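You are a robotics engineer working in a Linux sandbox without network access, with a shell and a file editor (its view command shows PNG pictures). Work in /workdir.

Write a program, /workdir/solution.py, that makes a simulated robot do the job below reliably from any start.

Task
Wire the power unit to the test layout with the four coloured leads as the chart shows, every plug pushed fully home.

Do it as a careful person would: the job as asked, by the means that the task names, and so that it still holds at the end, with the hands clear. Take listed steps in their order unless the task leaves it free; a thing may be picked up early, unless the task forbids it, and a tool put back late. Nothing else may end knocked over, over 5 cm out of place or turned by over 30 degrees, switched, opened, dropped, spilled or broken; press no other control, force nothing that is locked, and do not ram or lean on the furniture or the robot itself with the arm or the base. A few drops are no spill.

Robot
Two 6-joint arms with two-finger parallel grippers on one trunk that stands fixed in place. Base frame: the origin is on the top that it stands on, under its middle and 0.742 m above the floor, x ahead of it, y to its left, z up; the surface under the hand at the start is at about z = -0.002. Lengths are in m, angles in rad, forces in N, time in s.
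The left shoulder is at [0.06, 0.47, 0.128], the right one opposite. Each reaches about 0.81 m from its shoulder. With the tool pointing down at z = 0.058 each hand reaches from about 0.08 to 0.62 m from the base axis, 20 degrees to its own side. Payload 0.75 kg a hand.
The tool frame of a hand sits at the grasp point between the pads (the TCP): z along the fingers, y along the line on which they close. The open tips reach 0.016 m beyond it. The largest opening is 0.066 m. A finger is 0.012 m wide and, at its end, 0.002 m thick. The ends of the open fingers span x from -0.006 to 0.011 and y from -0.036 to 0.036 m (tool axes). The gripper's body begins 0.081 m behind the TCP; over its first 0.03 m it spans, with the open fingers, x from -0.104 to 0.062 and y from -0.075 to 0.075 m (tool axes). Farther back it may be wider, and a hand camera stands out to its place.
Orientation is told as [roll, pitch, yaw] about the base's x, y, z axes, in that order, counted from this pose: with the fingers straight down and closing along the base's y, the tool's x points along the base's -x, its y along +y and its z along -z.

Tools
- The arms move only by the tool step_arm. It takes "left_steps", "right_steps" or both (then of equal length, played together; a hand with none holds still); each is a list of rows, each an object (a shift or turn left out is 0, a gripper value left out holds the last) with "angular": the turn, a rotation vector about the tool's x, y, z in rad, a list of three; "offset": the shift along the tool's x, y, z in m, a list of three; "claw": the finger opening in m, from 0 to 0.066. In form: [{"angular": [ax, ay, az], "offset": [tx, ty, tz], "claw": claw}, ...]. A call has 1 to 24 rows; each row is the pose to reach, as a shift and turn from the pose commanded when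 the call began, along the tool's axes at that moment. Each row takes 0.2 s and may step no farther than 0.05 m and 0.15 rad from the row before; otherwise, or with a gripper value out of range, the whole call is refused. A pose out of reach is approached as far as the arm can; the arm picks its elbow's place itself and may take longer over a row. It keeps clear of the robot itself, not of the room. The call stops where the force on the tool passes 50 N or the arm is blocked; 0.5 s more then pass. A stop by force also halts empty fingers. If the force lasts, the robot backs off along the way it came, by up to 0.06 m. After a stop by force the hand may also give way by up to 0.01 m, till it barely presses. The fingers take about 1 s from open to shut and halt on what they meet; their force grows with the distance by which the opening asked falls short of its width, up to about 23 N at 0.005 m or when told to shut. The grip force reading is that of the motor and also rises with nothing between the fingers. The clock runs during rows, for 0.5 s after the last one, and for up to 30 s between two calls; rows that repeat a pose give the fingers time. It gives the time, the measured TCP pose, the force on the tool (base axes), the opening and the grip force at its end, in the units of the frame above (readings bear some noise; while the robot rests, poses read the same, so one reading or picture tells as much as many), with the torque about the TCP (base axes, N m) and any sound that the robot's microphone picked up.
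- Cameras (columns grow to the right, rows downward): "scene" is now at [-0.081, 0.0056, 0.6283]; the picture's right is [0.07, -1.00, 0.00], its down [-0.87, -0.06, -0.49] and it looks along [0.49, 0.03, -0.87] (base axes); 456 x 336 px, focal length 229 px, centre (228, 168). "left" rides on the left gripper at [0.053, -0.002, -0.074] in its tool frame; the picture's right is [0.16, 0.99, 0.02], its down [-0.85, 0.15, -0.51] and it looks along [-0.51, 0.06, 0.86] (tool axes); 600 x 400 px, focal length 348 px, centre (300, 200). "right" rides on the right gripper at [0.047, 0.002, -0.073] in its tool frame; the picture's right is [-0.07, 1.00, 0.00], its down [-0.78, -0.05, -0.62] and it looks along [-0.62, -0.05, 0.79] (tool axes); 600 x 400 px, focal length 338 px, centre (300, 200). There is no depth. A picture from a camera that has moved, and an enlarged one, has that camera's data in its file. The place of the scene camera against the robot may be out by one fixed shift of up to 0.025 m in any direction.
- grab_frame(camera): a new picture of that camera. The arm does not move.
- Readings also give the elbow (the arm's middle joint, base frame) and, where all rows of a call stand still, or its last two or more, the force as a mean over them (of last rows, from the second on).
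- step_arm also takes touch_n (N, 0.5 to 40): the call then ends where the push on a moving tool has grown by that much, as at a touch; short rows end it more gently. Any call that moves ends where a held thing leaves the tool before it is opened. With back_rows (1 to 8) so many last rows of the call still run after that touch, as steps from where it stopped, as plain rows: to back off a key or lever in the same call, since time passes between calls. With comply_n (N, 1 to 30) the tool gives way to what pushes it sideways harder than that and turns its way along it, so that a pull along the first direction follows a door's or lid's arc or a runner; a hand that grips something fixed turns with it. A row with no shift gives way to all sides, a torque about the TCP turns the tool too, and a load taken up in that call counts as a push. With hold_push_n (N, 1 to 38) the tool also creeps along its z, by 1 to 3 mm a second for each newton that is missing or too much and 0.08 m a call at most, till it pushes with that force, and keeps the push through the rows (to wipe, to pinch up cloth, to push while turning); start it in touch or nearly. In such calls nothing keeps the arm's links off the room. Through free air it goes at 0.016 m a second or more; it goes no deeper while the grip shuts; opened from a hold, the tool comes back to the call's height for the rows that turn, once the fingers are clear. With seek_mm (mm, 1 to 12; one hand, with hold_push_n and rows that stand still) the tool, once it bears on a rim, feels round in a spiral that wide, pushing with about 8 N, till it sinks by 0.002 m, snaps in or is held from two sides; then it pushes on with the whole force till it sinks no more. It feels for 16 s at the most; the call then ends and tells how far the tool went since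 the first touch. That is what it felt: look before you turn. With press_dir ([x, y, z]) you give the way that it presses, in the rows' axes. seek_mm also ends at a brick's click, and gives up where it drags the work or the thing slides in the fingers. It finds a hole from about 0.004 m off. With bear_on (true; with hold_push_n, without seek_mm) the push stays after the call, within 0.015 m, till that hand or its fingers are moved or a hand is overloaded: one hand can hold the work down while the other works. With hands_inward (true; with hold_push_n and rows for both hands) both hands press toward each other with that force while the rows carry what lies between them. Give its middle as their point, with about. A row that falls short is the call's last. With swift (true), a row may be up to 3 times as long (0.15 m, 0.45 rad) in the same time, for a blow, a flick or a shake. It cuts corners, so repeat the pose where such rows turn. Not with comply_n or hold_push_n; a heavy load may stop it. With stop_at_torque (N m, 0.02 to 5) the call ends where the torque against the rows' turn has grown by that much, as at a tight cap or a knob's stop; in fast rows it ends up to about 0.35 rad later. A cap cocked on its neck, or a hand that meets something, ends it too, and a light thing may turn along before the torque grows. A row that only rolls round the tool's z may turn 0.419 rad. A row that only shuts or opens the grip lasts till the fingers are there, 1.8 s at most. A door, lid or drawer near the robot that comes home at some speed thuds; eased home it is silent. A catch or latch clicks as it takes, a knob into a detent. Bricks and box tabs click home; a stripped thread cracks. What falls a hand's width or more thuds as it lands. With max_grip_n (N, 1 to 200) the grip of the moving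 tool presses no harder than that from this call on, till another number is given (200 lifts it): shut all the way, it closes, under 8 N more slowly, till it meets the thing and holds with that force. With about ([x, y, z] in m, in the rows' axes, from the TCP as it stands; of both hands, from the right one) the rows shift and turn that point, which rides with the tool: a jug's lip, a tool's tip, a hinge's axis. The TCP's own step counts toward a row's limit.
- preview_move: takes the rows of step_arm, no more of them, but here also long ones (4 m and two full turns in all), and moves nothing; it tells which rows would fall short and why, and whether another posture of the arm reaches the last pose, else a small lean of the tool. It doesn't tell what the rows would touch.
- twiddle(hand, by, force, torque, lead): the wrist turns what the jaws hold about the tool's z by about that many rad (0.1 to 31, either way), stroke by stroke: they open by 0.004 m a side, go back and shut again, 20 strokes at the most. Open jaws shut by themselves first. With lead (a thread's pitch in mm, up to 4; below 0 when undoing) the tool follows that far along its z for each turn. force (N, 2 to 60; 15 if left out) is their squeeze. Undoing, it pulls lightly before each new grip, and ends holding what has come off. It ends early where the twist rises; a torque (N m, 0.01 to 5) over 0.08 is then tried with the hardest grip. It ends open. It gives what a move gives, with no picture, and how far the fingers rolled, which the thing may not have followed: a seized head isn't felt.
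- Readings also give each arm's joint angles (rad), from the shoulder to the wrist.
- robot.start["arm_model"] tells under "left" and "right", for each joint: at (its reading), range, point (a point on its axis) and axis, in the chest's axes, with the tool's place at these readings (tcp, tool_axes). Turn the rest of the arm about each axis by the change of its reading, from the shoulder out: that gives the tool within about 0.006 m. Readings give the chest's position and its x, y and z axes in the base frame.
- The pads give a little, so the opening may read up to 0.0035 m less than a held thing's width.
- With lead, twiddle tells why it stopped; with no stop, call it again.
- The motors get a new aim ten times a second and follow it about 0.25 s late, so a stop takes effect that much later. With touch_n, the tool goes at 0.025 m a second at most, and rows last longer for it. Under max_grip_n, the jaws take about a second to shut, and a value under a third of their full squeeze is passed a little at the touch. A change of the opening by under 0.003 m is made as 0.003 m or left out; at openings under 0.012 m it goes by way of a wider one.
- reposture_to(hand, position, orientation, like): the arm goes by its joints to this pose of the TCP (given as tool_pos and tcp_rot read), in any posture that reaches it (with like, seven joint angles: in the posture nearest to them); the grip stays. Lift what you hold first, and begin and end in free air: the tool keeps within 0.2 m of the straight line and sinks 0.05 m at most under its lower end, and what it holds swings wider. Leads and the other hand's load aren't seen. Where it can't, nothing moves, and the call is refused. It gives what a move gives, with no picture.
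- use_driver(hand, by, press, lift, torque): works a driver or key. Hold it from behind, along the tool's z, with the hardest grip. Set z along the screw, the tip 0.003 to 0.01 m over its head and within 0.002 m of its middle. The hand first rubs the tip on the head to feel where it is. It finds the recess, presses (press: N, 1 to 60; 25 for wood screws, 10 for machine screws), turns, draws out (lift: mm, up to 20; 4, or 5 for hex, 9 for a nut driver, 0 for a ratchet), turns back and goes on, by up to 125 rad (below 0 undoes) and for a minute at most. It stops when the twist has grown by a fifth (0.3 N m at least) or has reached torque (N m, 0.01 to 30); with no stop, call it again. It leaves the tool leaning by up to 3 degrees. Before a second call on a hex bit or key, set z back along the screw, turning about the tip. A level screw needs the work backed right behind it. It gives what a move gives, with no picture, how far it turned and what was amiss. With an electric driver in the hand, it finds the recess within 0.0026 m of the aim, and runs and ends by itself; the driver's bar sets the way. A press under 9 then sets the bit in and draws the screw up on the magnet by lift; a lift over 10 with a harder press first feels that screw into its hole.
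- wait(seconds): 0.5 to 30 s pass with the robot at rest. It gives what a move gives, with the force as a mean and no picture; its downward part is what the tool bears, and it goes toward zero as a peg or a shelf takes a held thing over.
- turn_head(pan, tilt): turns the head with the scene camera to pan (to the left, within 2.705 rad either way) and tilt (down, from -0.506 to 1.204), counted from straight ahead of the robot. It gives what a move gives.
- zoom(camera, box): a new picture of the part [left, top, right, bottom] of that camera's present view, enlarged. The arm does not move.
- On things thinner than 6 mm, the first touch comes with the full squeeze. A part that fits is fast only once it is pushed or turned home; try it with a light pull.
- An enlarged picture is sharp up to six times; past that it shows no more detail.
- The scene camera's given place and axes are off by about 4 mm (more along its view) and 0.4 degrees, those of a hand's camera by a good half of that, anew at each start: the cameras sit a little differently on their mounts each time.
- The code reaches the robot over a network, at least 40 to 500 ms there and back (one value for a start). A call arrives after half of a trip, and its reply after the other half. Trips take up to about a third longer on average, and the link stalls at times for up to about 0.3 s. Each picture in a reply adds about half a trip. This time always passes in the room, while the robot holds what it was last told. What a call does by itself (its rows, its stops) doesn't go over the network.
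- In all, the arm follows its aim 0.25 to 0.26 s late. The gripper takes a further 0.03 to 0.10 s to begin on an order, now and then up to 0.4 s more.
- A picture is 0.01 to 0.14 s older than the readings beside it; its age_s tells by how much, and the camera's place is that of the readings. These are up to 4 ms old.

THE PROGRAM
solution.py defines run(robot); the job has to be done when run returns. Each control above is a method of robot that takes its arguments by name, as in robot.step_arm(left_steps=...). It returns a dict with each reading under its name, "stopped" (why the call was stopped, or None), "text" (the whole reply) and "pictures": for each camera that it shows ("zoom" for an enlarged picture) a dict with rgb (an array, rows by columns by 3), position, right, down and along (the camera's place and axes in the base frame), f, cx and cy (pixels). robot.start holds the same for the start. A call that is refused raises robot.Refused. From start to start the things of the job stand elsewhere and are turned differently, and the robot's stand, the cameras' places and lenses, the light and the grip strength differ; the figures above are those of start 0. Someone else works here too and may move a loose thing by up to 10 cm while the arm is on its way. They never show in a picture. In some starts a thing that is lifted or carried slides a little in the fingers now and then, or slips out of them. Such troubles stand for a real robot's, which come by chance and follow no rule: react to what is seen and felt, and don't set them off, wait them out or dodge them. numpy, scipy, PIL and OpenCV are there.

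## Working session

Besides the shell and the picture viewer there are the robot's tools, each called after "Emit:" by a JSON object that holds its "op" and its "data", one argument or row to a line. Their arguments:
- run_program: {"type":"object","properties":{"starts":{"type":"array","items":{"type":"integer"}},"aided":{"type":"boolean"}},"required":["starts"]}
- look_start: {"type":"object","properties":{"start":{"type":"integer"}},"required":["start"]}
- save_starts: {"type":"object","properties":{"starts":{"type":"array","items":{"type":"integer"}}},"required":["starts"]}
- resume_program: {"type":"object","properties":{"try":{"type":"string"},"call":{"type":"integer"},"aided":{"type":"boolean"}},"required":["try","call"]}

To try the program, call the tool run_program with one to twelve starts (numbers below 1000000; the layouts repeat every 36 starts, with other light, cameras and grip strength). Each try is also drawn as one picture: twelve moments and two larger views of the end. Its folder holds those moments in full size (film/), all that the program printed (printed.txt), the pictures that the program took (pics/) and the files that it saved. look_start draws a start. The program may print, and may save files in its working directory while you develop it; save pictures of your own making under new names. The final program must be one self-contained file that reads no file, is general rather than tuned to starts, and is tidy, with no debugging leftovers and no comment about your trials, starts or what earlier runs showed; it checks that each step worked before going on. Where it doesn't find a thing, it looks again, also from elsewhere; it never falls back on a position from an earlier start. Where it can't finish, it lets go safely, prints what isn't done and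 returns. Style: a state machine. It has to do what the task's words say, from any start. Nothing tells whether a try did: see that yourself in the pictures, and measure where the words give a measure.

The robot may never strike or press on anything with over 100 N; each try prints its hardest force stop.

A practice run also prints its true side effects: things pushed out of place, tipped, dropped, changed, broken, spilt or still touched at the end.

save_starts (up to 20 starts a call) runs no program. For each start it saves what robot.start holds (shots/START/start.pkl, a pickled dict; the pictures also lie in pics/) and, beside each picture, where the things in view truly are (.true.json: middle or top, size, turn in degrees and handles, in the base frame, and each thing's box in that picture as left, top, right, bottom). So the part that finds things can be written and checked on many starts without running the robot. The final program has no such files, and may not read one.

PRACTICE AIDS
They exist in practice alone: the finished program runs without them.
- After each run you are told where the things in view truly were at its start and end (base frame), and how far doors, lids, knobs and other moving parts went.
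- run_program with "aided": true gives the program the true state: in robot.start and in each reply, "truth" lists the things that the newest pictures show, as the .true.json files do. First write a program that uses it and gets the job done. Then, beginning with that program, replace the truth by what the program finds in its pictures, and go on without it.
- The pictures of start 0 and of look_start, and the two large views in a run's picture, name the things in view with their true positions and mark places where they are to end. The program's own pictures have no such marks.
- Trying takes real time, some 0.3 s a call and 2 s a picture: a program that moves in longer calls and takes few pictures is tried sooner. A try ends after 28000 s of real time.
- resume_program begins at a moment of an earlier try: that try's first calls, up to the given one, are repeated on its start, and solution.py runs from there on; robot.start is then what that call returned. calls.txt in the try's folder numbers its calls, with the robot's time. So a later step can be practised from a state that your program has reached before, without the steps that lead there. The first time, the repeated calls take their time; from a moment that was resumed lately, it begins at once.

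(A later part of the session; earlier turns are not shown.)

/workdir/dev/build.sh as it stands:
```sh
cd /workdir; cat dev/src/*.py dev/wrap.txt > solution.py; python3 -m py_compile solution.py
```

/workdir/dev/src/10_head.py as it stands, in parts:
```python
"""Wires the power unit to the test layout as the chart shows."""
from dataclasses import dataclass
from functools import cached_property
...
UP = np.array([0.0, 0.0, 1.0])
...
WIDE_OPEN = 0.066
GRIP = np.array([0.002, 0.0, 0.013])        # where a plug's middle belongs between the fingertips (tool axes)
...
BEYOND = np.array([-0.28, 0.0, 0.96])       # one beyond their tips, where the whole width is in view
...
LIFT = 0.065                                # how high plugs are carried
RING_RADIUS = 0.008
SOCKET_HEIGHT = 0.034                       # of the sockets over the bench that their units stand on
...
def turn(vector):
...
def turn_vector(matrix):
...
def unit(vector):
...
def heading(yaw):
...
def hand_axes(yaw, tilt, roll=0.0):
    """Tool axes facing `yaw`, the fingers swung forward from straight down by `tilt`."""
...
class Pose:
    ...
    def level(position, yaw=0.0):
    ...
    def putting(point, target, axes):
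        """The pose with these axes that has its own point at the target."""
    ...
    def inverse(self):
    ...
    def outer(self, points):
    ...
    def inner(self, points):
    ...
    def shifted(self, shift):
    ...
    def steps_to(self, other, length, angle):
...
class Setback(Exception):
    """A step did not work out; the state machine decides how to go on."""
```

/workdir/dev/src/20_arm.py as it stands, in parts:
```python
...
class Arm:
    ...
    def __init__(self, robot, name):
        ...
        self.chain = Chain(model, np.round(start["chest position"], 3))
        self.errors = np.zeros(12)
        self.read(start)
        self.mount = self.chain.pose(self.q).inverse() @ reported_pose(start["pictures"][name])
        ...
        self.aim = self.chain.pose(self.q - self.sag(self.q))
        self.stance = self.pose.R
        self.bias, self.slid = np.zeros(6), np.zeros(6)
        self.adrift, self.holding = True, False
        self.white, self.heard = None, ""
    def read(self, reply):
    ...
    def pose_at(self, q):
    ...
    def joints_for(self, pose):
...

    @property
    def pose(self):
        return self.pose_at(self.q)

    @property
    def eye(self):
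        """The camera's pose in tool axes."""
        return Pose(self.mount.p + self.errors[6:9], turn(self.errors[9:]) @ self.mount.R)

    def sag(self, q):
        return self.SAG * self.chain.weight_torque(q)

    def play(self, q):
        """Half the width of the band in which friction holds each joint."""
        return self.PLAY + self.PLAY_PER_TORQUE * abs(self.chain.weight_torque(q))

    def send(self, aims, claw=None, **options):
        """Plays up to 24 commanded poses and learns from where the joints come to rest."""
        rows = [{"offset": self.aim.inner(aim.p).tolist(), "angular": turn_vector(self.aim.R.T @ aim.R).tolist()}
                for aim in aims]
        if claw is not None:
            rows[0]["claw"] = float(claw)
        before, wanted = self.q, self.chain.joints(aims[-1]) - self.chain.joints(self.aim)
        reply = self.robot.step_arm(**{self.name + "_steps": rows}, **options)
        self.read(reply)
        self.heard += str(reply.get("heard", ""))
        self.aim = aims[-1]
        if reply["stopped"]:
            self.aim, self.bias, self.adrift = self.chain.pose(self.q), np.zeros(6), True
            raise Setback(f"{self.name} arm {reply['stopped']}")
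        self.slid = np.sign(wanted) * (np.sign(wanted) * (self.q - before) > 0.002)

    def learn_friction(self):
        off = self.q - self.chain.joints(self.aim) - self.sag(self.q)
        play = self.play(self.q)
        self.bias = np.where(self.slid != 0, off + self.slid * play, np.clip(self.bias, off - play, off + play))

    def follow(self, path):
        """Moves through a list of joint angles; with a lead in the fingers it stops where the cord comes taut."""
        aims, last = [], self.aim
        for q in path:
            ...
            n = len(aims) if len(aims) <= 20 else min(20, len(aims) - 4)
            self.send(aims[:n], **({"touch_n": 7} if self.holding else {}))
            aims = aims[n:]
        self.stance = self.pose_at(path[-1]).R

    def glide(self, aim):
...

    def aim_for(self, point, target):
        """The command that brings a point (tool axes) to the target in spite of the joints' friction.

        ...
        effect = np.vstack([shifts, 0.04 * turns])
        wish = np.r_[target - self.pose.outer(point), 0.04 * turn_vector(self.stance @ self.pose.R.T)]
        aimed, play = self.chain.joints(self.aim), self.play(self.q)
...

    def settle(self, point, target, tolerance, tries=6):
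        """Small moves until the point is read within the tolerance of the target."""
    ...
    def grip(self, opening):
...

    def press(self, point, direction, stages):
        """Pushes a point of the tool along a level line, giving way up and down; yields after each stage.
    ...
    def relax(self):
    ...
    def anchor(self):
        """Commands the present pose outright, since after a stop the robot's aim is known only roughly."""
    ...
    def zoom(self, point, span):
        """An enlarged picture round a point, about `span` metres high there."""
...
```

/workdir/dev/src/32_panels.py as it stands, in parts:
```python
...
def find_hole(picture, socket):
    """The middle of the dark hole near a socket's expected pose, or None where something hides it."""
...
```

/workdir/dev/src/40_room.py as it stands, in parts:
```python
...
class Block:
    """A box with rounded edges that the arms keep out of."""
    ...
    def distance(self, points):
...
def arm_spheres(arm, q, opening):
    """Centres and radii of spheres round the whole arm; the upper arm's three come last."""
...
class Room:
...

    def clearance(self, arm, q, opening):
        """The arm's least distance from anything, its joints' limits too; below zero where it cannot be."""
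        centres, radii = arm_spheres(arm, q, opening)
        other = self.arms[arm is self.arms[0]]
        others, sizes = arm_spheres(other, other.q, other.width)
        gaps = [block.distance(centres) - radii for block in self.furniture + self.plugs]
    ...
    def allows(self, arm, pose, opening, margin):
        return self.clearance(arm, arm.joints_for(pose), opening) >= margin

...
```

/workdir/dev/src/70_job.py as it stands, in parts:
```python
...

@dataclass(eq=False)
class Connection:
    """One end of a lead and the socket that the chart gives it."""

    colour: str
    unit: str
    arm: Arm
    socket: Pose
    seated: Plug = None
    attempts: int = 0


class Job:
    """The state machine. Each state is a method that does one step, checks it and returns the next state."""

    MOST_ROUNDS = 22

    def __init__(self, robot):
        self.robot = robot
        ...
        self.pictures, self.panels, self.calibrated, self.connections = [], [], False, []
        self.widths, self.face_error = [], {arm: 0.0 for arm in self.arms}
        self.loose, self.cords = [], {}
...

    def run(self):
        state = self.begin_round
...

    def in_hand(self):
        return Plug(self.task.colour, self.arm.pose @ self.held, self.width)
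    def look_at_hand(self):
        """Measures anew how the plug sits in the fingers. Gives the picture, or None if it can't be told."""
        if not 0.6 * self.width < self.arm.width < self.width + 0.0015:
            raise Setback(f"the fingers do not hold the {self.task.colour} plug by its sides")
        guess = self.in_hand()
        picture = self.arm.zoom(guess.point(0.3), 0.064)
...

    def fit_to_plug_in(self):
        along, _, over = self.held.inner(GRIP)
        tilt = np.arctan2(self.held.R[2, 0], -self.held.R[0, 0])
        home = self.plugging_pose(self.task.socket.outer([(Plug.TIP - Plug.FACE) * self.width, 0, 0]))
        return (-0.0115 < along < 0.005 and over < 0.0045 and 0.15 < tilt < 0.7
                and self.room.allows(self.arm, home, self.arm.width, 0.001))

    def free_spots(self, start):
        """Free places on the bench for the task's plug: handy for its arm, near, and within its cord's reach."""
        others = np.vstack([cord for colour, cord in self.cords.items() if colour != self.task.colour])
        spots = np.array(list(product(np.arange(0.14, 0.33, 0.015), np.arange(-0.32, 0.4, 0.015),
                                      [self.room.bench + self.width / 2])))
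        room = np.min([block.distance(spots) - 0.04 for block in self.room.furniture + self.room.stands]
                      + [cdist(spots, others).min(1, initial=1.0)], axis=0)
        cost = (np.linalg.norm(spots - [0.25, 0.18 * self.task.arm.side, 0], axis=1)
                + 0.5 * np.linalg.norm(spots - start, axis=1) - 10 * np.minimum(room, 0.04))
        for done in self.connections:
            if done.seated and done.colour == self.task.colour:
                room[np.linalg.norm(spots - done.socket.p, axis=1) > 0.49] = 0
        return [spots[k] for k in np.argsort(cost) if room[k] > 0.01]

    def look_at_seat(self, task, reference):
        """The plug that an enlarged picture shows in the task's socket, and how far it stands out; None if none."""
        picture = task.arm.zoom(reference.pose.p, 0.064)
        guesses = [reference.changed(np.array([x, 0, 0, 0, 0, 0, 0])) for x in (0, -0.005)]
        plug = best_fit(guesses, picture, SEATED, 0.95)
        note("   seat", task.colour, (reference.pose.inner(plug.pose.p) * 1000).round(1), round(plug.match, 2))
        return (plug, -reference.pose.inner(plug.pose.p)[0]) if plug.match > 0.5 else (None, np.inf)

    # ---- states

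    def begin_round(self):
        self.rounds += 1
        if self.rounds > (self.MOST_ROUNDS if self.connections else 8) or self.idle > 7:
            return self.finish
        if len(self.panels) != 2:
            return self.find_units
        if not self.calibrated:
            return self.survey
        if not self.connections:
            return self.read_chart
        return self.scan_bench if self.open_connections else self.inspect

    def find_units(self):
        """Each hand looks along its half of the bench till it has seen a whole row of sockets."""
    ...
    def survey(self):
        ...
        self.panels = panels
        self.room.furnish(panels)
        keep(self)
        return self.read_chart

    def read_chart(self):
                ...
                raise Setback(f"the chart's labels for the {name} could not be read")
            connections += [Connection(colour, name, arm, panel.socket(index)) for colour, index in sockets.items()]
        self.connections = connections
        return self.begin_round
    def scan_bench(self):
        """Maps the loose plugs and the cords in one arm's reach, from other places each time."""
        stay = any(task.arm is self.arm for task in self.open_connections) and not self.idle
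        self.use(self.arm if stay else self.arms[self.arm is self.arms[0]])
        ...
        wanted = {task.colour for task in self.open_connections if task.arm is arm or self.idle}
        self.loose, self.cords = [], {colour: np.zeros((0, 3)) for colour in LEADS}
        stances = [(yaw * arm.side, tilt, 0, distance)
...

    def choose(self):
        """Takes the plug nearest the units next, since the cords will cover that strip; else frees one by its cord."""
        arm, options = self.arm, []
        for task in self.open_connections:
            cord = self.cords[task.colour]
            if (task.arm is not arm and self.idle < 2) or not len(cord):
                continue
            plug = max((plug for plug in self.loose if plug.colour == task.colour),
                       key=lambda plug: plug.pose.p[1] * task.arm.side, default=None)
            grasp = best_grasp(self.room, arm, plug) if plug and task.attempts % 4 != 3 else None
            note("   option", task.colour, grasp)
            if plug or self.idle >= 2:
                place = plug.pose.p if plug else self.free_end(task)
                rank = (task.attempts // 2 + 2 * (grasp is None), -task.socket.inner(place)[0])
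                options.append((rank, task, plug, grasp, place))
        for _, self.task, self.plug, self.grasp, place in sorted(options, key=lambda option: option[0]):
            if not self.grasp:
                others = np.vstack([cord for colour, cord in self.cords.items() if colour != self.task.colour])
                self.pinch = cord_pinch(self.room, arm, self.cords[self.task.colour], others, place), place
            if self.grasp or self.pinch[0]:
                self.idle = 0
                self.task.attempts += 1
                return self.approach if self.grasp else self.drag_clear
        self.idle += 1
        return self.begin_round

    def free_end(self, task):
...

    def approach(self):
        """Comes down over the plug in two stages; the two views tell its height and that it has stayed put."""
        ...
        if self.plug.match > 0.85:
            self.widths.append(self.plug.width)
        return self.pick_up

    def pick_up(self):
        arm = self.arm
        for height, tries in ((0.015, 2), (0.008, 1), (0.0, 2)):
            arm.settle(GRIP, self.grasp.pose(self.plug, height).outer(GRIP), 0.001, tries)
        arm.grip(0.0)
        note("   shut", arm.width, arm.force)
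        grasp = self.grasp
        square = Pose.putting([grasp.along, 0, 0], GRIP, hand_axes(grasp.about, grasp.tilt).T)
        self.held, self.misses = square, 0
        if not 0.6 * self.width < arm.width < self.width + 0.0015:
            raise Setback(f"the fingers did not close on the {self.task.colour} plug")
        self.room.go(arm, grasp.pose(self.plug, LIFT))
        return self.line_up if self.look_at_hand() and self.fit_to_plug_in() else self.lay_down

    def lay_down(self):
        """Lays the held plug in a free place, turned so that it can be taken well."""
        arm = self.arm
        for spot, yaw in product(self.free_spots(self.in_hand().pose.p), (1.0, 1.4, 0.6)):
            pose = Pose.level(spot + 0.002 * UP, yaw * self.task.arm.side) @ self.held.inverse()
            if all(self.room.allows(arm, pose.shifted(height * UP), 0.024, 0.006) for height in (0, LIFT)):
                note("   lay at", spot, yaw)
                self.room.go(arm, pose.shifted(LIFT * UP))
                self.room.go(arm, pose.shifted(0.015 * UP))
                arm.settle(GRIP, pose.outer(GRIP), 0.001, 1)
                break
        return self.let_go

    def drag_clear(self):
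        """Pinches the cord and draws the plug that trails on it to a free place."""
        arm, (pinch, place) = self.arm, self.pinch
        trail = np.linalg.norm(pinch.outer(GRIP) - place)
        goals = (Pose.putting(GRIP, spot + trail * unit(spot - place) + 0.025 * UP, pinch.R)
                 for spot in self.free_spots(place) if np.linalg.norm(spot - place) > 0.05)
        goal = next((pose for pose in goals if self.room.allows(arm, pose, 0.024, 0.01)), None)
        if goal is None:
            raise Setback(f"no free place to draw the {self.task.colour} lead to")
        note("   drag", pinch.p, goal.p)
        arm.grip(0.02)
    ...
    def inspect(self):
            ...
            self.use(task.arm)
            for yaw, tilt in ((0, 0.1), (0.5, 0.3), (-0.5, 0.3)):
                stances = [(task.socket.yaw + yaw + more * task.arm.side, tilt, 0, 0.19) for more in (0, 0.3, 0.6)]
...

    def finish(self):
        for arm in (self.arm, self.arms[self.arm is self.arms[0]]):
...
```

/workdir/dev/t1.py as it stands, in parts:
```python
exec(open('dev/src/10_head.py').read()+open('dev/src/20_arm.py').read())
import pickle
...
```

```bash
cd /workdir/dev; cat > src/65_grasps.py <<'E'
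# ---------------------------------------------------------------- grasps

PLUGGING_TILTS = (0.38, 0.27, 0.5)


@dataclass
class Grasp:
    """A way to take a plug by its sides. One that is not fit for plugging in serves to lay it out better."""

    about: float = 0.0
    tilt: float = PLUGGING_TILTS[0]
    roll: float = 0.0
    along: float = -0.002
    opening: float = 0.027

    def cost(self, tilts):
        fit = self.about == 0 and self.tilt in tilts and abs(self.roll) < 0.3
        return (3 * (not fit) + abs(self.tilt - tilts[0] * fit) + 8 * abs(self.roll)
                + 200 * abs(self.along - Grasp.along) + 100 * (Grasp.opening - self.opening))

    def pose(self, plug, height=0.0):
        yaw = plug.pose.yaw + self.about
        axes, up = hand_axes(yaw, self.tilt, self.roll), turn(self.roll * heading(yaw)) @ UP
        tips = np.array(list(product((-0.004, 0.008), (-self.opening / 2, self.opening / 2), [0.016])))
        sunk = max(0.0, 0.0005 - plug.width / 2 - ((tips - GRIP) @ axes[2]).min())
        return Pose.putting(GRIP, plug.pose.outer([self.along, 0, 0]) + (height + sunk) * up, axes)

    def has_room(self, plug):
        x, y, _ = Pose.level(plug.pose.p, plug.pose.yaw).inner(plug.beside).T
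        return np.sum((abs(x - self.along) < 0.0075) & (abs(y) < self.opening / 2 + 0.0035)) < 4


GRASPS = [Grasp(*values) for values in product(
    (0, np.pi), PLUGGING_TILTS + (0.0, -0.25, -0.5), (0, 0.11, -0.11, 0.25, -0.25, 0.42, -0.42),
    (-0.002, -0.006, 0.002, 0.007), (0.027, 0.021))]


def best_grasp(room, arm, plug, tilts):
    for grasp in sorted(GRASPS, key=lambda grasp: grasp.cost(tilts)):
        if grasp.has_room(plug) and all(room.allows(arm, grasp.pose(plug, height), grasp.opening, 0.005)
                                        for height in (0.0, LIFT)):
            return grasp
    return None


def plugging_tilts(room, arm, socket):
    """The tilts of the fingers with which an arm can serve a socket, with something to spare."""
    def works(tilt, place):
        return room.allows(arm, Pose.putting(GRIP, socket.outer(place), hand_axes(socket.yaw, tilt)), 0.012, 0.001)

    return [tilt for tilt in PLUGGING_TILTS if all(works(tilt + spare, place) for spare, place in product(
        (-0.06, 0.03), ([-0.016, 0, 0], [-0.04, 0, 0.02])))]


def cord_pinch(room, arm, cord, others, near):
    """A pose that pinches the cord where it lies free, as close to a place as can be; None if there is none."""
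    spots = thinned(cord, 0.008)
    for spot in spots[np.argsort(np.linalg.norm(spots - near, axis=1))]:
        piece = cord[np.linalg.norm(cord - spot, axis=1) < 0.016]
        middle = piece.mean(0)
        if (len(piece) < 20 or not 0.035 < np.linalg.norm(middle - near) < 0.25
                or cdist([middle], others).min(initial=1.0) < 0.016):
            continue
        direction = np.linalg.svd(piece - middle)[2][0]
        for roll, tilt, about in product((0, 0.25, -0.25), (0.0, 0.2, -0.2, -0.45), (0, np.pi)):
            axes = hand_axes(np.arctan2(direction[1], direction[0]) + about, tilt, roll)
            pose = Pose.putting(GRIP, np.r_[middle[:2], room.bench + 0.004], axes)
            if all(room.allows(arm, pose.shifted(height * UP), 0.018, 0.004) for height in (0.0, LIFT)):
                return pose
    return None


E
python3 - <<'E'
from sub import sub
sub('src/40_room.py',
('''    def clearance(self, arm, q, opening):
        """The arm's least distance from anything, its joints' limits too; below zero where it cannot be."""
''','''    def clearance(self, arm, q, opening, planning=False):
        """The arm's least distance from anything, its joints' limits too; below zero where it cannot be.

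        For planning ahead the other arm counts as parked.
        """
'''),
("arm_spheres(other, other.q, other.width)","arm_spheres(other, other.joints_for(other.parked) if planning else other.q, WIDE_OPEN)"),
("self.clearance(arm, arm.joints_for(pose), opening) >= margin","self.clearance(arm, arm.joints_for(pose), opening, planning=True) >= margin"))
sub('src/20_arm.py',("        self.errors = np.zeros(12)\n","        self.parked = Pose(np.array([0.33, 0.34 * self.side, 0.26]), hand_axes(0, -0.2))\n        self.errors = np.zeros(12)\n"))
s=open('src/70_job.py').read()
def between(a,b,new):
    global s
    i=s.index(a);j=s.index(b,i+1);s=s[:i]+new+s[j:]
between('@dataclass(eq=False)','class Job','''@dataclass(eq=False)
class Connection:
    """One end of a lead and the socket that the chart gives it."""

    colour: str
    unit: str
    socket: Pose
    side: int               # 1 for the unit on the left, -1 for the one on the right
    fetcher: Arm            # the arm that is to pick the plug up next
    arm: Arm                # the arm that reaches the socket
    tilts: list             # and the tilts of its fingers that will do
    home: bool = False
    attempts: int = 0


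''')
between('        self.widths, self.face_error','    def run(','''        self.widths, self.heights, self.face_error = [], [], {arm: 0.0 for arm in self.arms}
        self.loose, self.cords, self.doubtful, self.inspected = [], {}, [], False
        self.task = self.plug = self.grasp = self.held = self.hole = self.drag = None
        self.rounds = self.idle = self.misses = 0

''')
between('    @property\n    def open_connections','    def in_hand','''    @property
    def open_connections(self):
        return [task for task in self.connections if not task.home]

    @property
    def other_cords(self):
        return np.vstack([cord for colour, cord in self.cords.items() if colour != self.task.colour])

    @property
    def seated(self):
        """The task's plug as it sits when it is home."""
        socket = self.task.socket
        return Plug(self.task.colour, socket.shifted(-Plug.FACE * self.width * socket.R[:, 0]), self.width)

    @property
    def tip(self):
        """The held pin's tip in tool axes."""
        return self.held.outer([Plug.TIP * self.width, 0, 0])

    def park(self, arm):
        if np.linalg.norm(arm.pose.p - arm.parked.p) > 0.04:
            self.room.go(arm, arm.parked)

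    def use(self, arm):
        """Clears the bench of the other arm and opens this one's fingers out of its camera's way."""
        for each in self.arms:
            if each.adrift:
                each.anchor()
        self.arm = self.arms[arm is self.arms[0]]
        self.park(self.arm)
        self.arm = arm
        if not self.room.allows(arm, arm.pose, WIDE_OPEN, 0.003):
            self.park(arm)
        arm.grip(WIDE_OPEN)

    def mark(self, home):
        self.task.home = home
        self.room.plugs = [Block(task.socket, (-0.04, 0, 0), (0, 0, 0), 0.012)
                           for task in self.connections if task.home]

    def take(self):
        """Lowers the open fingers round the plug and shuts them."""
        arm, grasp = self.arm, self.grasp
        self.inspected = False
        for height, tries in ((0.015, 2), (0.007, 1), (0.0, 2)):
            arm.settle(GRIP, grasp.pose(self.plug, height).outer(GRIP), 0.0012, tries)
        arm.grip(0.0)
        note("   shut", arm.width, arm.force)
        if not 0.6 * self.width < arm.width < 1.3 * self.width:
            raise Setback(f"the fingers did not close on the {self.task.colour} plug")
        self.held = Pose.putting([grasp.along, 0, 0], GRIP, hand_axes(grasp.about, grasp.tilt).T)
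        self.misses = 0

''')
between('        if not 0.6 * self.width < self.arm.width < self.width + 0.0015','        guess = self.in_hand()','''        if self.arm.width < 0.6 * self.width:
            raise Setback(f"the {self.task.colour} plug has slipped out of the fingers")
''')
between('    def fit_to_plug_in','    # ---- states','''    def fit_to_plug_in(self):
        along, _, over = self.held.inner(GRIP)
        tilt = np.arctan2(self.held.R[2, 0], -self.held.R[0, 0])
        by_edges = self.arm.width > self.width - (0.0007 if self.grasp.roll else 0.0)
        return (-0.0115 < along < 0.005 and over < 0.0045 and 0.12 < tilt < 0.7 and not by_edges
                and self.room.allows(self.arm, self.seated.pose @ self.held.inverse(), self.arm.width, 0.0))

    def within_cord(self, place, length):
        """Whether so much cord reaches from the lead's other end to a place; a loose end just follows."""
        return all(np.linalg.norm(place - task.socket.p) < length
                   for task in self.connections if task.home and task.colour == self.task.colour)

    def free_spots(self, start):
        """Places on the bench for the task's plug, the best first: free, near, and handy for its arm."""
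        spots = np.array(list(product(np.arange(0.14, 0.37, 0.015), np.arange(-0.4, 0.46, 0.015),
                                      [self.room.bench + self.width / 2])))
        space = np.min([block.distance(spots) - 0.04 for block in self.room.furniture + self.room.stands]
                       + [cdist(spots, self.other_cords).min(1, initial=1.0)], axis=0)
        reach = np.linalg.norm((spots - self.task.arm.chain.points[1])[:, :2], axis=1)
        cost = (np.linalg.norm(spots - start, axis=1) + 4 * abs(reach - np.clip(reach, 0.28, 0.48))
                - 10 * np.minimum(space, 0.035))
        return [spots[k] for k in np.argsort(cost) if space[k] > 0.01 and self.within_cord(spots[k], CORD_REACH)]

    def plan_drag(self, place):
        """Where to pinch the task's cord and where to draw it to, so that the plug at this place comes free."""
        pinch = cord_pinch(self.room, self.arm, self.cords[self.task.colour], self.other_cords, place)
        for spot in self.free_spots(place) if pinch else []:
            trail, way = np.linalg.norm(pinch.outer(GRIP) - place), np.linalg.norm(spot - place)
            goal = Pose.putting(GRIP, spot + trail * unit(spot - place) + 0.025 * UP, pinch.R)
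            if (way > 0.05 and self.within_cord(goal.p, CORD_REACH - trail)
                    and self.room.allows(self.arm, goal, 0.024, 0.01)):
                return pinch, goal
        return None

    def look_at_seat(self):
        """The plug that an enlarged picture shows in the task's socket, if any, and whether it is home."""
        seated = self.seated
        guesses = [seated.changed(np.array([x, 0, 0, 0, 0, 0, 0])) for x in (0, -0.005)]
        plug = best_fit(guesses, self.arm.zoom(seated.pose.p, 0.064), SEATED, 0.95)
        note("   seat", plug.colour, (seated.pose.inner(plug.pose.p) * 1000).round(1), round(plug.match, 2))
        return (plug, seated.pose.inner(plug.pose.p)[0] > -0.0025) if plug.match > 0.5 else (None, False)

''')
between('        return self.scan_bench if self.open_connections else self.inspect','    def find_units','''        if not self.open_connections and not self.inspected:
            self.inspected = True
            self.doubtful = sorted(self.connections, key=lambda task: (task.arm is not self.arm, task.socket.p[1]))
        if self.doubtful:
            return self.check_socket
        return self.scan_bench if self.open_connections else self.finish

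''')
between('            connections += [Connection(','        self.connections = connections','''            for colour, index in sockets.items():
                socket, other = panel.socket(index), self.arms[arm is self.arms[0]]
                servers = [(each, plugging_tilts(self.room, each, socket)) for each in (arm, other)]
                server, tilts = max(servers, key=lambda option: min(len(option[1]), 2))
                note("serve", colour, server.name, tilts) if len(tilts) < 3 or server is not arm else 0
                connections.append(Connection(colour, name, socket, arm.side, arm, server, tilts or PLUGGING_TILTS))
''')
between('        stay = any(','        self.loose, self.cords = [], {colour','''        stay = any(task.fetcher is self.arm for task in self.open_connections) and not self.idle
        self.use(self.arm if stay else self.arms[self.arm is self.arms[0]])
        arm, shift = self.arm, (0.025 + 0.01 * self.idle) * heading(2.4 * self.rounds)
        wanted = {task.colour for task in self.open_connections if task.fetcher is arm or self.idle}
''')
between('    def choose(','    def approach(','''    def choose(self):
        """Takes the plug nearest the units next, since the cords will cover that strip; else frees one by its cord."""
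        arm, options, searching = self.arm, [], self.idle >= 2
        for task in self.open_connections:
            cord = self.cords[task.colour]
            plug = max((plug for plug in self.loose if plug.colour == task.colour),
                       key=lambda plug: plug.pose.p[1] * task.side, default=None)
            if not (plug and task.fetcher is arm or searching and len(cord)):
                continue
            grasp = best_grasp(self.room, arm, plug, task.tilts) if plug and task.attempts % 4 != 3 else None
            note("   option", task.colour, grasp)
            place = plug.pose.p if plug else cord[np.argmax(cord[:, 1] * task.side)]
            away = -task.socket.inner(place)[0]
            can_wait = away > 0.06 and (grasp is None or task.arm is not arm)
            options.append(((task.attempts // 4 + can_wait, away), task, plug, grasp, place))
        for _, self.task, self.plug, self.grasp, place in sorted(options, key=lambda option: option[0]):
            self.drag = None if self.grasp else self.plan_drag(place)
            if self.grasp or self.drag:
                self.idle = 0
                self.task.attempts += 1
                return self.approach if self.grasp else self.drag_clear
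            self.task.attempts += self.task.attempts % 4 == 3
        self.idle += 1
        return self.begin_round

''')
between('''            self.widths.append(self.plug.width)''','    def finish(','''            self.widths.append(self.plug.width)
            self.heights.append(self.plug.pose.p[2] - self.plug.width / 2)
            self.room.bench = np.median(self.heights)
        return self.pick_up

    def pick_up(self):
        self.take()
        self.room.go(self.arm, self.grasp.pose(self.plug, LIFT))
        fit = self.look_at_hand() and self.arm is self.task.arm and self.fit_to_plug_in()
        return self.line_up if fit else self.lay_down

    def lay_down(self):
        """Lays the held plug in a free place, turned so that it can be taken well."""
        arm, now = self.arm, self.in_hand().pose
        yaws = (now.yaw - np.clip(now.yaw, -0.5, 0.5), self.task.side, 0.0)
        for spot, yaw in product(self.free_spots(now.p), yaws):
            pose = Pose.level(spot + 0.002 * UP, yaw) @ self.held.inverse()
            if all(self.room.allows(arm, pose.shifted(height * UP), 0.024, 0.005) for height in (0, LIFT)):
                note("   lay at", spot, yaw)
                self.room.go(arm, pose.shifted(LIFT * UP))
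                self.room.go(arm, pose.shifted(0.012 * UP))
                arm.settle(GRIP, pose.outer(GRIP), 0.001, 1)
                self.task.fetcher = self.task.arm
                break
        return self.let_go

    def drag_clear(self):
        """Pinches the cord and draws the plug that trails on it to a free place."""
        arm, (pinch, goal) = self.arm, self.drag
        note("   drag", pinch.p, goal.p)
        self.inspected = False
        arm.grip(0.018)
        for height in (LIFT, 0.02):
            self.room.go(arm, pinch.shifted(height * UP))
        for height in (0.008, 0.002, 0.0, -0.002, -0.004):
            arm.settle(GRIP, pinch.outer(GRIP) + height * UP, 0.0005, 1)
            if arm.force[2] > 3:
                break
        arm.grip(0.0)
        note("   shut", arm.width, arm.force)
        if not 0.0008 < arm.width < 0.006:
            raise Setback(f"the fingers did not close on the {self.task.colour} cord")
        self.room.go(arm, pinch.shifted(0.03 * UP))
        self.room.go(arm, goal)
        return self.let_go

    def line_up(self):
        """Holds the plug just before its socket and measures both in one picture."""
        arm, socket = self.arm, self.task.socket
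        face = socket.shifted(self.face_error[arm] * socket.R[:, 0])
        above = self.plugging_pose(face.outer([-0.018, 0, 0.035]))
        if not self.misses and self.room.way(arm, above):
            self.room.go(arm, above)
        for _ in range(3):
            expected = self.held
            self.room.go(arm, self.plugging_pose(face.outer([-0.014, 0, 0])))
            arm.settle(self.tip, face.outer([-0.012, 0, -0.001]), 0.001, 1)
            picture = self.look_at_hand()
            if not picture or not self.fit_to_plug_in():
                break
            hole = find_hole(picture, face)
            if expected.steps_to(self.held, 0.004, 0.05) == 1:
                self.hole = face if hole is None else Pose(hole, socket.R)
                return self.enter
        return self.withdraw

    def enter(self):
        """Eases the pin into the hole; after two misses it tries a little higher and lower."""
        self.arm.heard = ""
        self.arm.stance = self.plugging_pose(self.hole.p).R
        for depth, tries in ((-0.007, 1), (-0.0035, 2), (-0.001, 2), (0.0015, 1)):
            self.arm.settle(self.tip, self.hole.outer([depth, 0, self.SEARCH[self.misses]]), 0.0009, tries)
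        return self.push_home

    def push_home(self):
        """Pushes ever harder till the plug snaps in, and once more; backs out if it meets the panel or jams."""
        arm, hole, places, snapped = self.arm, self.hole, [], False
        pin = (Plug.TIP - Plug.FACE) * self.width
        stages = [(force, 0.001) for force in range(4, 13, 2)] + [(12, lead / 1000) for lead in range(4, 29, 3)]
        for _ in arm.press(self.tip, hole.R[:, 0], stages):
            places.append(hole.inner(arm.pose.outer(self.tip)))
            note("     push", stages[len(places) - 1], (places[-1] * 1000).round(1), (arm.force @ hole.R).round(0), arm.heard)
            stuck = len(places) > 5 and places[-1][0] - places[-6][0] < 0.0004
            astray = np.linalg.norm(places[-1][1:]) > 0.004 or places[-1][0] > pin + 0.005
            if snapped or stuck or astray or np.linalg.norm(arm.force) > 40:
                break
            snapped = "snap" in arm.heard
        arm.relax()
        short = pin - hole.inner(self.in_hand().point(Plug.TIP))[0] if self.look_at_hand() else np.nan
        note("   PUSHED", self.misses, "snap" in arm.heard, (hole.inner(self.in_hand().point(Plug.FACE)) * 1000).round(1), round(self.face_error[arm] * 1000, 1))
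        if abs(short) < 0.003:
            self.face_error[arm] -= 0.4 * short
        if "snap" in arm.heard or short < 0.002:
            return self.release
        self.misses += 1
        for _ in range(3):
            arm.settle(self.tip, arm.pose.outer(self.tip) - 0.005 * hole.R[:, 0], 0.001, 1)
        return self.line_up if self.misses < len(self.SEARCH) else self.withdraw

    def withdraw(self):
        self.arm.settle(GRIP, self.arm.pose.outer(GRIP) + 0.025 * UP, 0.005, 1)
        return self.lay_down

    def release(self):
        """Lets go, lifts the hand off and checks that the plug is home."""
        arm = self.arm
        arm.grip(Grasp.opening)
        for _ in range(2):
            arm.settle(GRIP, arm.pose.outer(GRIP) + self.hole.R @ [-0.005, 0, 0.02], 0.002, 1)
        self.mark(self.look_at_seat()[1])
        if not self.task.home:
            self.doubtful.append(self.task)
        return self.begin_round

    def let_go(self):
        """Sets down whatever the hand holds and lifts it clear."""
        arm = self.arm
        arm.relax()
        height = arm.pose.outer(GRIP)[2] - self.room.bench
        if self.task and np.linalg.norm(self.task.socket.p - arm.pose.outer(GRIP)) < 0.032:
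            self.doubtful.append(self.task)
        elif arm.holding:
            arm.holding = False
            lower = (arm.pose.shifted(-drop * UP) for drop in np.arange(height - 0.012, 0.005, -0.01))
            arm.follow(next(filter(None, (self.room.way(arm, pose) for pose in lower)), [arm.q]))
        arm.grip(max(arm.width, 0.024))
        rise = self.room.bench + LIFT - arm.pose.outer(GRIP)[2]
        if rise > 0.01:
            arm.stance = arm.pose.R
            arm.settle(GRIP, arm.pose.outer(GRIP) + rise * UP, 0.005, 1)
        return self.begin_round

    def check_socket(self):
        """Looks whether a plug is home, stands out of its socket or is not in it."""
        task = self.task = self.doubtful.pop(0)
        self.use(task.arm)
        plug = None
        for yaw, tilt in ((0.5, 0.3), (-0.5, 0.3), (0, 0.1)):
            stances = [(task.socket.yaw + yaw + more * task.arm.side, tilt, 0, 0.19) for more in (0, 0.3, 0.6)]
            if self.room.face(task.arm, self.seated.pose.p, BEYOND, stances, 0.008):
                plug, home = self.look_at_seat()
                self.mark(home)
                if home:
                    return self.check_socket if self.doubtful else self.begin_round
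        self.plug, self.grasp = plug, Grasp(tilt=task.tilts[0])
        return self.take_again if plug else self.begin_round

    def take_again(self):
        """Grips a plug that stands out of its socket, to push it the rest of the way."""
        self.arm.grip(self.grasp.opening)
        self.room.go(self.arm, self.grasp.pose(self.plug, 0.028))
        self.take()
        self.hole, self.arm.heard = self.task.socket, ""
        self.look_at_hand()
        return self.push_home

''')
s=s.replace("    MOST_ROUNDS = 22\n","    MOST_ROUNDS = 22\n    SEARCH = (0, 0, 0.0018, -0.0018)\n")
s=s.replace("        self.room.furnish(panels)\n        keep","        self.room.furnish(panels)\n        self.heights = [self.room.bench]\n        keep")
s=s.replace("((0.5, 0.3), (-0.5, 0.3), (0, 0.1))","((0, 0.1), (0.5, 0.3), (-0.5, 0.3))")
open('src/70_job.py','w').write(s)
sub('src/10_head.py',("RING_RADIUS","CORD_REACH = 0.49                           # how far from its other end a plug is laid at most\nRING_RADIUS"))
E
sh build.sh; python3 -m pyflakes ../solution.py 2>/dev/null | head
```

```text
(no output)
```

```bash
cd /workdir/dev; python3 - <<'E'
from sub import sub
s=open('src/20_arm.py').read()
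a=s.index('    def settle(');b=s.index('    def press(')
s=s[:a]+'''    def settle(self, point, goal, tries=1):
        """Small moves toward a pose, till a point of the tool is read within a millimetre of its place."""
        for _ in range(tries):
            if np.linalg.norm(goal.outer(point) - self.pose.outer(point)) < 0.001:
                break
            self.glide(self.aim_for(point, goal))
            self.learn_friction()
            note("     settle", ((goal.outer(point) - self.pose.outer(point)) * 1000).round(1), self.force.round(0), np.degrees(np.linalg.norm(turn_vector(goal.R @ self.pose.R.T))).round(1))

    def grip(self, opening):
        if opening != self.opening:
            self.opening = opening
            self.send([self.aim] * 2, claw=opening)

'''+s[b:]
open('src/20_arm.py','w').write(s)
sub('src/20_arm.py',("def aim_for(self, point, target):","def aim_for(self, point, goal):"),
("The command that brings a point (tool axes) to the target in spite of the joints' friction.","The command that brings the tool, and above all a point of it, to a pose in spite of friction."),
("np.r_[target - self.pose.outer(point), 0.04 * turn_vector(self.stance @ self.pose.R.T)]","np.r_[goal.outer(point) - self.pose.outer(point), 0.04 * turn_vector(goal.R @ self.pose.R.T)]"),
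("        self.stance = self.pose.R\n",""),("        self.stance = self.pose_at(path[-1]).R\n",""),
("self.adrift, self.holding = True, False","self.adrift, self.opening = True, WIDE_OPEN"),
("if self.holding else {}","if self.opening == 0 else {}"),
("""        play = self.play(self.q)
        self.bias = np.where""","""        play = self.play(self.q)
        if np.linalg.norm(self.force) < 4:
            self.bias = np.where"""))
sub('src/70_job.py',
("arm.settle(GRIP, grasp.pose(self.plug, height).outer(GRIP), 0.0012, tries)","arm.settle(GRIP, grasp.pose(self.plug, height), tries)"),
("arm.settle(GRIP, pose.outer(GRIP), 0.001, 1)","arm.settle(GRIP, pose)"),
("arm.settle(GRIP, pinch.outer(GRIP) + height * UP, 0.0005, 1)","arm.settle(GRIP, pinch.shifted(height * UP))"),
("arm.settle(self.tip, face.outer([-0.012, 0, -0.001]), 0.001, 1)","arm.settle(self.tip, self.plugging_pose(face.outer([-0.012, 0, 0])))"),
("        self.arm.stance = self.plugging_pose(self.hole.p).R\n",""),
("self.arm.settle(self.tip, self.hole.outer([depth, 0, self.SEARCH[self.misses]]), 0.0009, tries)","self.arm.settle(self.tip, self.plugging_pose(self.hole.outer([depth, 0, self.SEARCH[self.misses]])), tries)"),
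("""        for _ in range(3):
            arm.settle(self.tip, arm.pose.outer(self.tip) - 0.005 * hole.R[:, 0], 0.001, 1)
""","""        for goal in [arm.pose.shifted(-back * hole.R[:, 0]) for back in (0.005, 0.01, 0.016)]:
            arm.settle(self.tip, goal)
"""),
("self.arm.settle(GRIP, self.arm.pose.outer(GRIP) + 0.025 * UP, 0.005, 1)","self.arm.settle(GRIP, self.arm.pose.shifted(0.025 * UP))"),
("arm.settle(GRIP, arm.pose.outer(GRIP) + self.hole.R @ [-0.005, 0, 0.02], 0.002, 1)","arm.settle(GRIP, arm.pose.shifted(self.hole.R @ [-0.005, 0, 0.02]))"),
("""        elif arm.holding:
            arm.holding = False
            lower = (arm.pose.shifted(-drop * UP) for drop in np.arange(height - 0.012, 0.005, -0.01))
            arm.follow(next(filter(None, (self.room.way(arm, pose) for pose in lower)), [arm.q]))
        arm.grip(max(arm.width, 0.024))
""","""        elif arm.opening == 0 and arm.width > 0.0008:
            lower = (arm.pose.shifted(-drop * UP) for drop in np.arange(height - 0.012, 0.005, -0.01))
            with suppress(Setback, StopIteration):
                self.room.go(arm, next(pose for pose in lower if self.room.way(arm, pose)))
        arm.grip(arm.opening or min(arm.width + 0.012, WIDE_OPEN))
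"""),
("""            arm.stance = arm.pose.R
            arm.settle(GRIP, arm.pose.outer(GRIP) + rise * UP, 0.005, 1)
""","""            arm.settle(GRIP, arm.pose.shifted(rise * UP))
"""),
("arm.grip(max(arm.width, 0.024))\n                self.park","arm.grip(arm.opening or 0.024)\n                self.park"))
sub('src/10_head.py',("from dataclasses","from contextlib import suppress\nfrom dataclasses"))
E
sh build.sh; grep -n "stance\b\|holding" src/*.py
```

```text
src/10_head.py:11:from scipy.spatial.distance import cdist
src/20_arm.py:218:    def viewpoint(self, target, sight, yaw, tilt, roll, distance):
src/20_arm.py:219:        return Pose.putting(self.eye.p + distance * sight, target, hand_axes(yaw, tilt, roll))
src/40_room.py:12:    def distance(self, points):
src/40_room.py:66:        """The arm's least distance from anything, its joints' limits too; below zero where it cannot be.
src/40_room.py:73:        gaps = [block.distance(centres) - radii for block in self.furniture + self.plugs]
src/40_room.py:74:        gaps += [block.distance(centres[:-3]) - radii[:-3] for block in self.stands]
src/40_room.py:137:        """Points the camera at the target from the first free stance: (yaw, tilt, roll, distance)."""
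src/40_room.py:138:        for stance in stances:
src/40_room.py:139:            pose = arm.viewpoint(target, sight, *stance)
src/52_leads.py:10:            keep &= block.distance(points) > 0
src/70_job.py:143:        space = np.min([block.distance(spots) - 0.04 for block in self.room.furniture + self.room.stands]
src/70_job.py:209:            views = [arm.viewpoint(own.pose.p, sight, own.pose.yaw + yaw, slant - lean, roll, distance)
src/70_job.py:210:                     for (sight, lean), yaw, slant, roll, distance in product(
src/70_job.py:272:        stances = [(yaw * arm.side, tilt, 0, distance)
src/70_job.py:273:                   for tilt, distance, yaw in product((-0.45, -0.25, 0), (0.33, 0.28), (0, 0.6, 1.2))]
src/70_job.py:321:        for distance, leans in ((0.175, (-0.35, -0.2, 0.25, 0)), (0.13, (0, 0.1, -0.1))):
src/70_job.py:322:            stances = [(plug.pose.yaw + grasp.about, grasp.tilt + lean, grasp.roll, distance) for lean in leans]
```

Emit:
{"op": "run_program", "data": {
  "starts": [14,31,26,35,17,22]
}}

```text
start 14: the program ran to its end; ended at 1259 s after 786 calls; force stops 0; side effects: none; picture: runs/017_start14/film.png
truly, at the start (base frame, m): red lead middle [0.327, -0.002, -0.006]; red plug middle [0.358, 0.298, -0.002], turned 1.0 degrees; red plug middle [0.298, -0.301, -0.002], turned 169.0 degrees; blue lead middle [0.121, 0.028, -0.006]; blue plug middle [0.121, 0.301, -0.002], turned 48.0 degrees; blue plug middle [0.151, -0.261, -0.002], turned 83.0 degrees; green lead middle [0.306, 0.123, -0.006]; green plug middle [0.347, 0.421, -0.002], turned -1.0 degrees; green plug middle [0.267, -0.175, -0.002], turned 168.0 degrees; yellow lead middle [0.186, 0.137, -0.006]; yellow plug middle [0.214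, 0.407, -0.002], turned 44.0 degrees; yellow plug middle [0.208, -0.137, -0.002], turned 155.0 degrees; test layout chart middle [0.6, 0.076, 0.128], turned -94.0 degrees; grey model paint pot middle [0.595, -0.184, 0.015], turned 107.0 degrees
truly, at the end (base frame, m): red lead middle [0.241, 0.058, 0.001]; red plug middle [0.195, 0.017, 0.001], turned 74.0 degrees; red plug middle [0.35, -0.081, 0.025], turned -64.0 degrees; blue lead middle [0.221, 0.204, 0.004]; blue plug middle [0.371, 0.34, 0.026], turned -71.0 degrees; blue plug middle [0.357, 0.053, 0.025], turned -61.0 degrees; green lead middle [0.286, 0.077, 0.001]; green plug middle [0.368, 0.286, 0.025], turned -132.0 degrees; green plug middle [0.347, -0.15, 0.025], turned -36.0 degrees; yellow lead middle [0.219, 0.083, 0.003]; yellow plug middle [0.365, 0.232, 0.025], turned -167.0 degrees; yellow plug middle [0.354, -0.015, 0.025], turned -45.0 degrees; yellow model paint pot middle [0.573, -0.365, 0.015], turned -80.0 degrees; blue model paint pot middle [0.594, -0.286, 0.015], turned 56.0 degrees; grey model paint pot middle [0.595, -0.184, 0.015], turned 107.0 degrees; brown model paint pot middle [0.646, -0.427, 0.015], turned -39.0 degrees

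start 31: the program ran to its end; ended at 843 s after 543 calls; force stops 0; side effects: none; picture: runs/017_start31/film.png
truly, at the start (base frame, m): red lead middle [0.221, 0.055, 0.001]; red plug middle [0.21, 0.307, 0.005], turned 104.0 degrees; red plug middle [0.203, -0.222, 0.005], turned 117.0 degrees; blue lead middle [0.129, 0.074, 0.001]; blue plug middle [0.14, 0.363, 0.005], turned 29.0 degrees; blue plug middle [0.143, -0.215, 0.005], turned 71.0 degrees; green lead middle [0.303, 0.186, 0.001]; green plug middle [0.202, 0.43, 0.005], turned 100.0 degrees; green plug middle [0.326, -0.076, 0.005], turned 86.0 degrees; yellow lead middle [0.175, 0.062, 0.001]; yellow plug middle [0.158, 0.363, 0.005], turned -69.0 degrees; yellow plug middle [0.18, -0.238, 0.005], turned -104.0 degrees; test layout chart middle [0.595, 0.152, 0.134], turned -89.0 degrees
truly, at the end (base frame, m): red lead middle [0.274, 0.189, 0.01]; red plug middle [0.347, 0.436, 0.032], turned -147.0 degrees; red plug middle [0.358, -0.04, 0.032], turned -88.0 degrees; blue lead middle [0.12, 0.096, 0.002]; blue plug middle [0.138, 0.358, 0.005], turned 2.0 degrees; blue plug middle [0.138, -0.006, 0.007], turned -28.0 degrees; green lead middle [0.259, 0.123, 0.009]; green plug middle [0.349, 0.329, 0.032], turned -99.0 degrees; green plug middle [0.36, -0.108, 0.032], turned -12.0 degrees; yellow lead middle [0.175, 0.139, 0.005]; yellow plug middle [0.164, 0.405, 0.005], turned 66.0 degrees; yellow plug middle [0.357, 0.028, 0.032], turned -67.0 degrees; test layout chart middle [0.595, 0.152, 0.134], turned -89.0 degrees; blue model paint pot middle [0.609, -0.237, 0.021], turned 50.0 degrees; yellow model paint pot middle [0.657, -0.31, 0.021], turned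 -58.0 degrees; brown model paint pot middle [0.675, -0.382, 0.021], turned -88.0 degrees

start 26: the program ran to its end; ended at 789 s after 443 calls; force stops 0; side effects: none; picture: runs/017_start26/film.png
truly, at the start (base frame, m): red lead middle [0.302, 0.073, -0.001]; red plug middle [0.357, 0.368, 0.003], turned 79.0 degrees; red plug middle [0.261, -0.225, 0.003], turned -113.0 degrees; blue lead middle [0.239, 0.161, 0.0]; blue plug middle [0.238, 0.439, 0.003], turned 73.0 degrees; blue plug middle [0.162, -0.127, 0.003], turned -1.0 degrees; green lead middle [0.365, 0.212, -0.001]; green plug middle [0.331, 0.506, 0.003], turned 61.0 degrees; green plug middle [0.39, -0.088, 0.003], turned -161.0 degrees; yellow lead middle [0.238, 0.161, 0.0]; yellow plug middle [0.212, 0.452, 0.003], turned 26.0 degrees; yellow plug middle [0.35, -0.103, 0.003], turned 171.0 degrees; test layout chart middle [0.625, 0.179, 0.132], turned -88.0 degrees
truly, at the end (base frame, m): red lead middle [0.322, 0.213, 0.007]; red plug middle [0.384, -0.012, 0.03], turned -57.0 degrees; blue lead middle [0.268, 0.168, 0.004]; blue plug middle [0.379, 0.122, 0.03], turned -97.0 degrees; blue plug middle [0.172, 0.003, 0.003], turned -157.0 degrees; green lead middle [0.364, 0.224, 0.004]; green plug middle [0.388, -0.058, 0.003], turned 11.0 degrees; yellow lead middle [0.217, 0.182, 0.004]; yellow plug middle [0.21, 0.457, 0.003], turned 104.0 degrees; yellow plug middle [0.382, 0.055, 0.03], turned -83.0 degrees; yellow model paint pot middle [0.642, -0.232, 0.02], turned -64.0 degrees; test layout chart middle [0.625, 0.179, 0.132], turned -88.0 degrees; brown model paint pot middle [0.674, -0.323, 0.02], turned -94.0 degrees

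start 35: the program ran to its end; ended at 968 s after 577 calls; force stops 0; side effects: none; picture: runs/017_start35/film.png
truly, at the start (base frame, m): red lead middle [0.294, 0.108, -0.004]; red plug middle [0.37, -0.181, -0.001], turned -172.0 degrees; blue lead middle [0.173, -0.055, -0.004]; blue plug middle [0.243, -0.308, -0.001], turned 101.0 degrees; green lead middle [0.292, 0.011, -0.003]; green plug middle [0.28, 0.285, 0.001], turned 79.0 degrees; green plug middle [0.296, -0.268, -0.001], turned 116.0 degrees; test layout chart middle [0.597, 0.107, 0.127], turned -81.0 degrees; grey model paint pot middle [0.666, -0.191, 0.016], turned 100.0 degrees
truly, at the end (base frame, m): red lead middle [0.269, 0.103, 0.002]; red plug middle [0.384, -0.116, 0.024], turned -17.0 degrees; blue lead middle [0.222, 0.116, 0.004]; blue plug middle [0.335, 0.301, 0.025], turned -3.0 degrees; blue plug middle [0.369, 0.011, 0.025], turned -105.0 degrees; green lead middle [0.334, 0.011, 0.005]; green plug middle [0.341, 0.251, 0.024], turned -100.0 degrees; green plug middle [0.392, -0.179, 0.025], turned -150.0 degrees; yellow lead middle [0.236, 0.025, 0.005]; yellow plug middle [0.347, 0.201, 0.025], turned 97.0 degrees; yellow plug middle [0.377, -0.053, 0.025], turned -141.0 degrees; test layout chart middle [0.597, 0.107, 0.127], turned -81.0 degrees; blue model paint pot middle [0.664, -0.266, 0.016], turned 32.0 degrees; brown model paint pot middle [0.68, -0.411, 0.016], turned -16.0 degrees; yellow model paint pot middle [0.69, -0.348, 0.016], turned -58.0 degrees; grey model paint pot middle [0.666, -0.191, 0.016], turned 100.0 degrees

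start 17: the program ran to its end; ended at 1333 s after 908 calls; force stops 0; side effects: wr yellow lead is still touched; picture: runs/017_start17/film.png
truly, at the start (base frame, m): red lead middle [0.3, 0.03, -0.006]; red plug middle [0.287, 0.321, -0.002], turned 58.0 degrees; red plug middle [0.25, -0.251, -0.002], turned 82.0 degrees; blue lead middle [0.089, -0.042, -0.006]; blue plug middle [0.123, 0.23, -0.002], turned 105.0 degrees; blue plug middle [0.108, -0.317, -0.002], turned 73.0 degrees; green lead middle [0.344, 0.173, -0.006]; green plug middle [0.34, 0.474, -0.002], turned 62.0 degrees; green plug middle [0.35, -0.128, -0.002], turned 137.0 degrees; yellow lead middle [0.235, 0.19, -0.006]; yellow plug middle [0.221, 0.491, -0.002], turned 14.0 degrees; yellow plug middle [0.251, -0.11, -0.002], turned -174.0 degrees; test layout chart middle [0.615, 0.125, 0.126], turned -79.0 degrees
truly, at the end (base frame, m): red lead middle [0.286, 0.165, 0.002]; red plug middle [0.341, 0.42, 0.025], turned 111.0 degrees; red plug middle [0.397, -0.053, 0.025], turned -58.0 degrees; blue lead middle [0.2, 0.192, -0.001]; blue plug middle [0.348, 0.367, 0.025], turned 177.0 degrees; blue plug middle [0.319, 0.036, -0.001], turned 147.0 degrees; green lead middle [0.28, 0.097, 0.002]; green plug middle [0.354, 0.313, 0.025], turned -125.0 degrees; green plug middle [0.405, -0.12, 0.025], turned -42.0 degrees; yellow lead middle [0.159, 0.028, -0.002]; yellow plug middle [0.2, 0.142, -0.002], turned -29.0 degrees; yellow plug middle [0.389, 0.014, 0.025], turned -41.0 degrees; test layout chart middle [0.615, 0.125, 0.126], turned -79.0 degrees; yellow model paint pot middle [0.697, -0.261, 0.016], turned 15.0 degrees; grey model paint pot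 middle [0.668, -0.175, 0.016], turned 65.0 degrees; brown model paint pot middle [0.712, -0.351, 0.016], turned -50.0 degrees

start 22: the program ran to its end; ended at 1093 s after 638 calls; force stops 0; side effects: none; picture: runs/017_start22/film.png
truly, at the start (base frame, m): red lead middle [0.309, 0.043, -0.006]; red plug middle [0.294, 0.343, -0.002], turned 163.0 degrees; red plug middle [0.328, -0.256, -0.002], turned -82.0 degrees; blue lead middle [0.151, 0.072, -0.005]; blue plug middle [0.14, 0.337, -0.002], turned 135.0 degrees; blue plug middle [0.168, -0.182, -0.002], turned -24.0 degrees; green lead middle [0.333, 0.044, -0.004]; green plug middle [0.359, 0.311, -0.002], turned 55.0 degrees; green plug middle [0.288, -0.213, -0.002], turned 41.0 degrees; yellow lead middle [0.114, 0.127, -0.006]; yellow plug middle [0.224, 0.401, -0.002], turned -175.0 degrees; yellow plug middle [0.125, -0.145, -0.002], turned 41.0 degrees; test layout chart middle [0.615, 0.094, 0.117], turned -93.0 degrees; grey model paint pot middle [0.614, -0.216, 0.014], turned 41.0 degrees; blue model paint pot middle [0.598, -0.273, 0.014], turned 56.0 degrees
truly, at the end (base frame, m): red lead middle [0.292, 0.149, 0.003]; red plug middle [0.389, 0.394, 0.025], turned -97.0 degrees; red plug middle [0.366, -0.08, 0.025], turned -95.0 degrees; blue lead middle [0.192, 0.102, 0.001]; blue plug middle [0.147, 0.336, -0.002], turned -17.0 degrees; blue plug middle [0.372, 0.053, 0.026], turned -174.0 degrees; green lead middle [0.279, 0.055, 0.004]; green plug middle [0.384, 0.288, 0.025], turned -93.0 degrees; green plug middle [0.363, -0.147, 0.025], turned -77.0 degrees; yellow lead middle [0.188, 0.151, 0.0]; yellow plug middle [0.224, 0.401, -0.002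], turned -17.0 degrees; blue model paint pot middle [0.598, -0.273, 0.014], turned 56.0 degrees; yellow model paint pot middle [0.638, -0.336, 0.014], turned -41.0 degrees; grey model paint pot middle [0.614, -0.216, 0.014], turned 41.0 degrees; test layout chart middle [0.615, 0.094, 0.117], turned -93.0 degrees; brown model paint pot middle [0.655, -0.428, 0.014], turned -38.0 degrees
```

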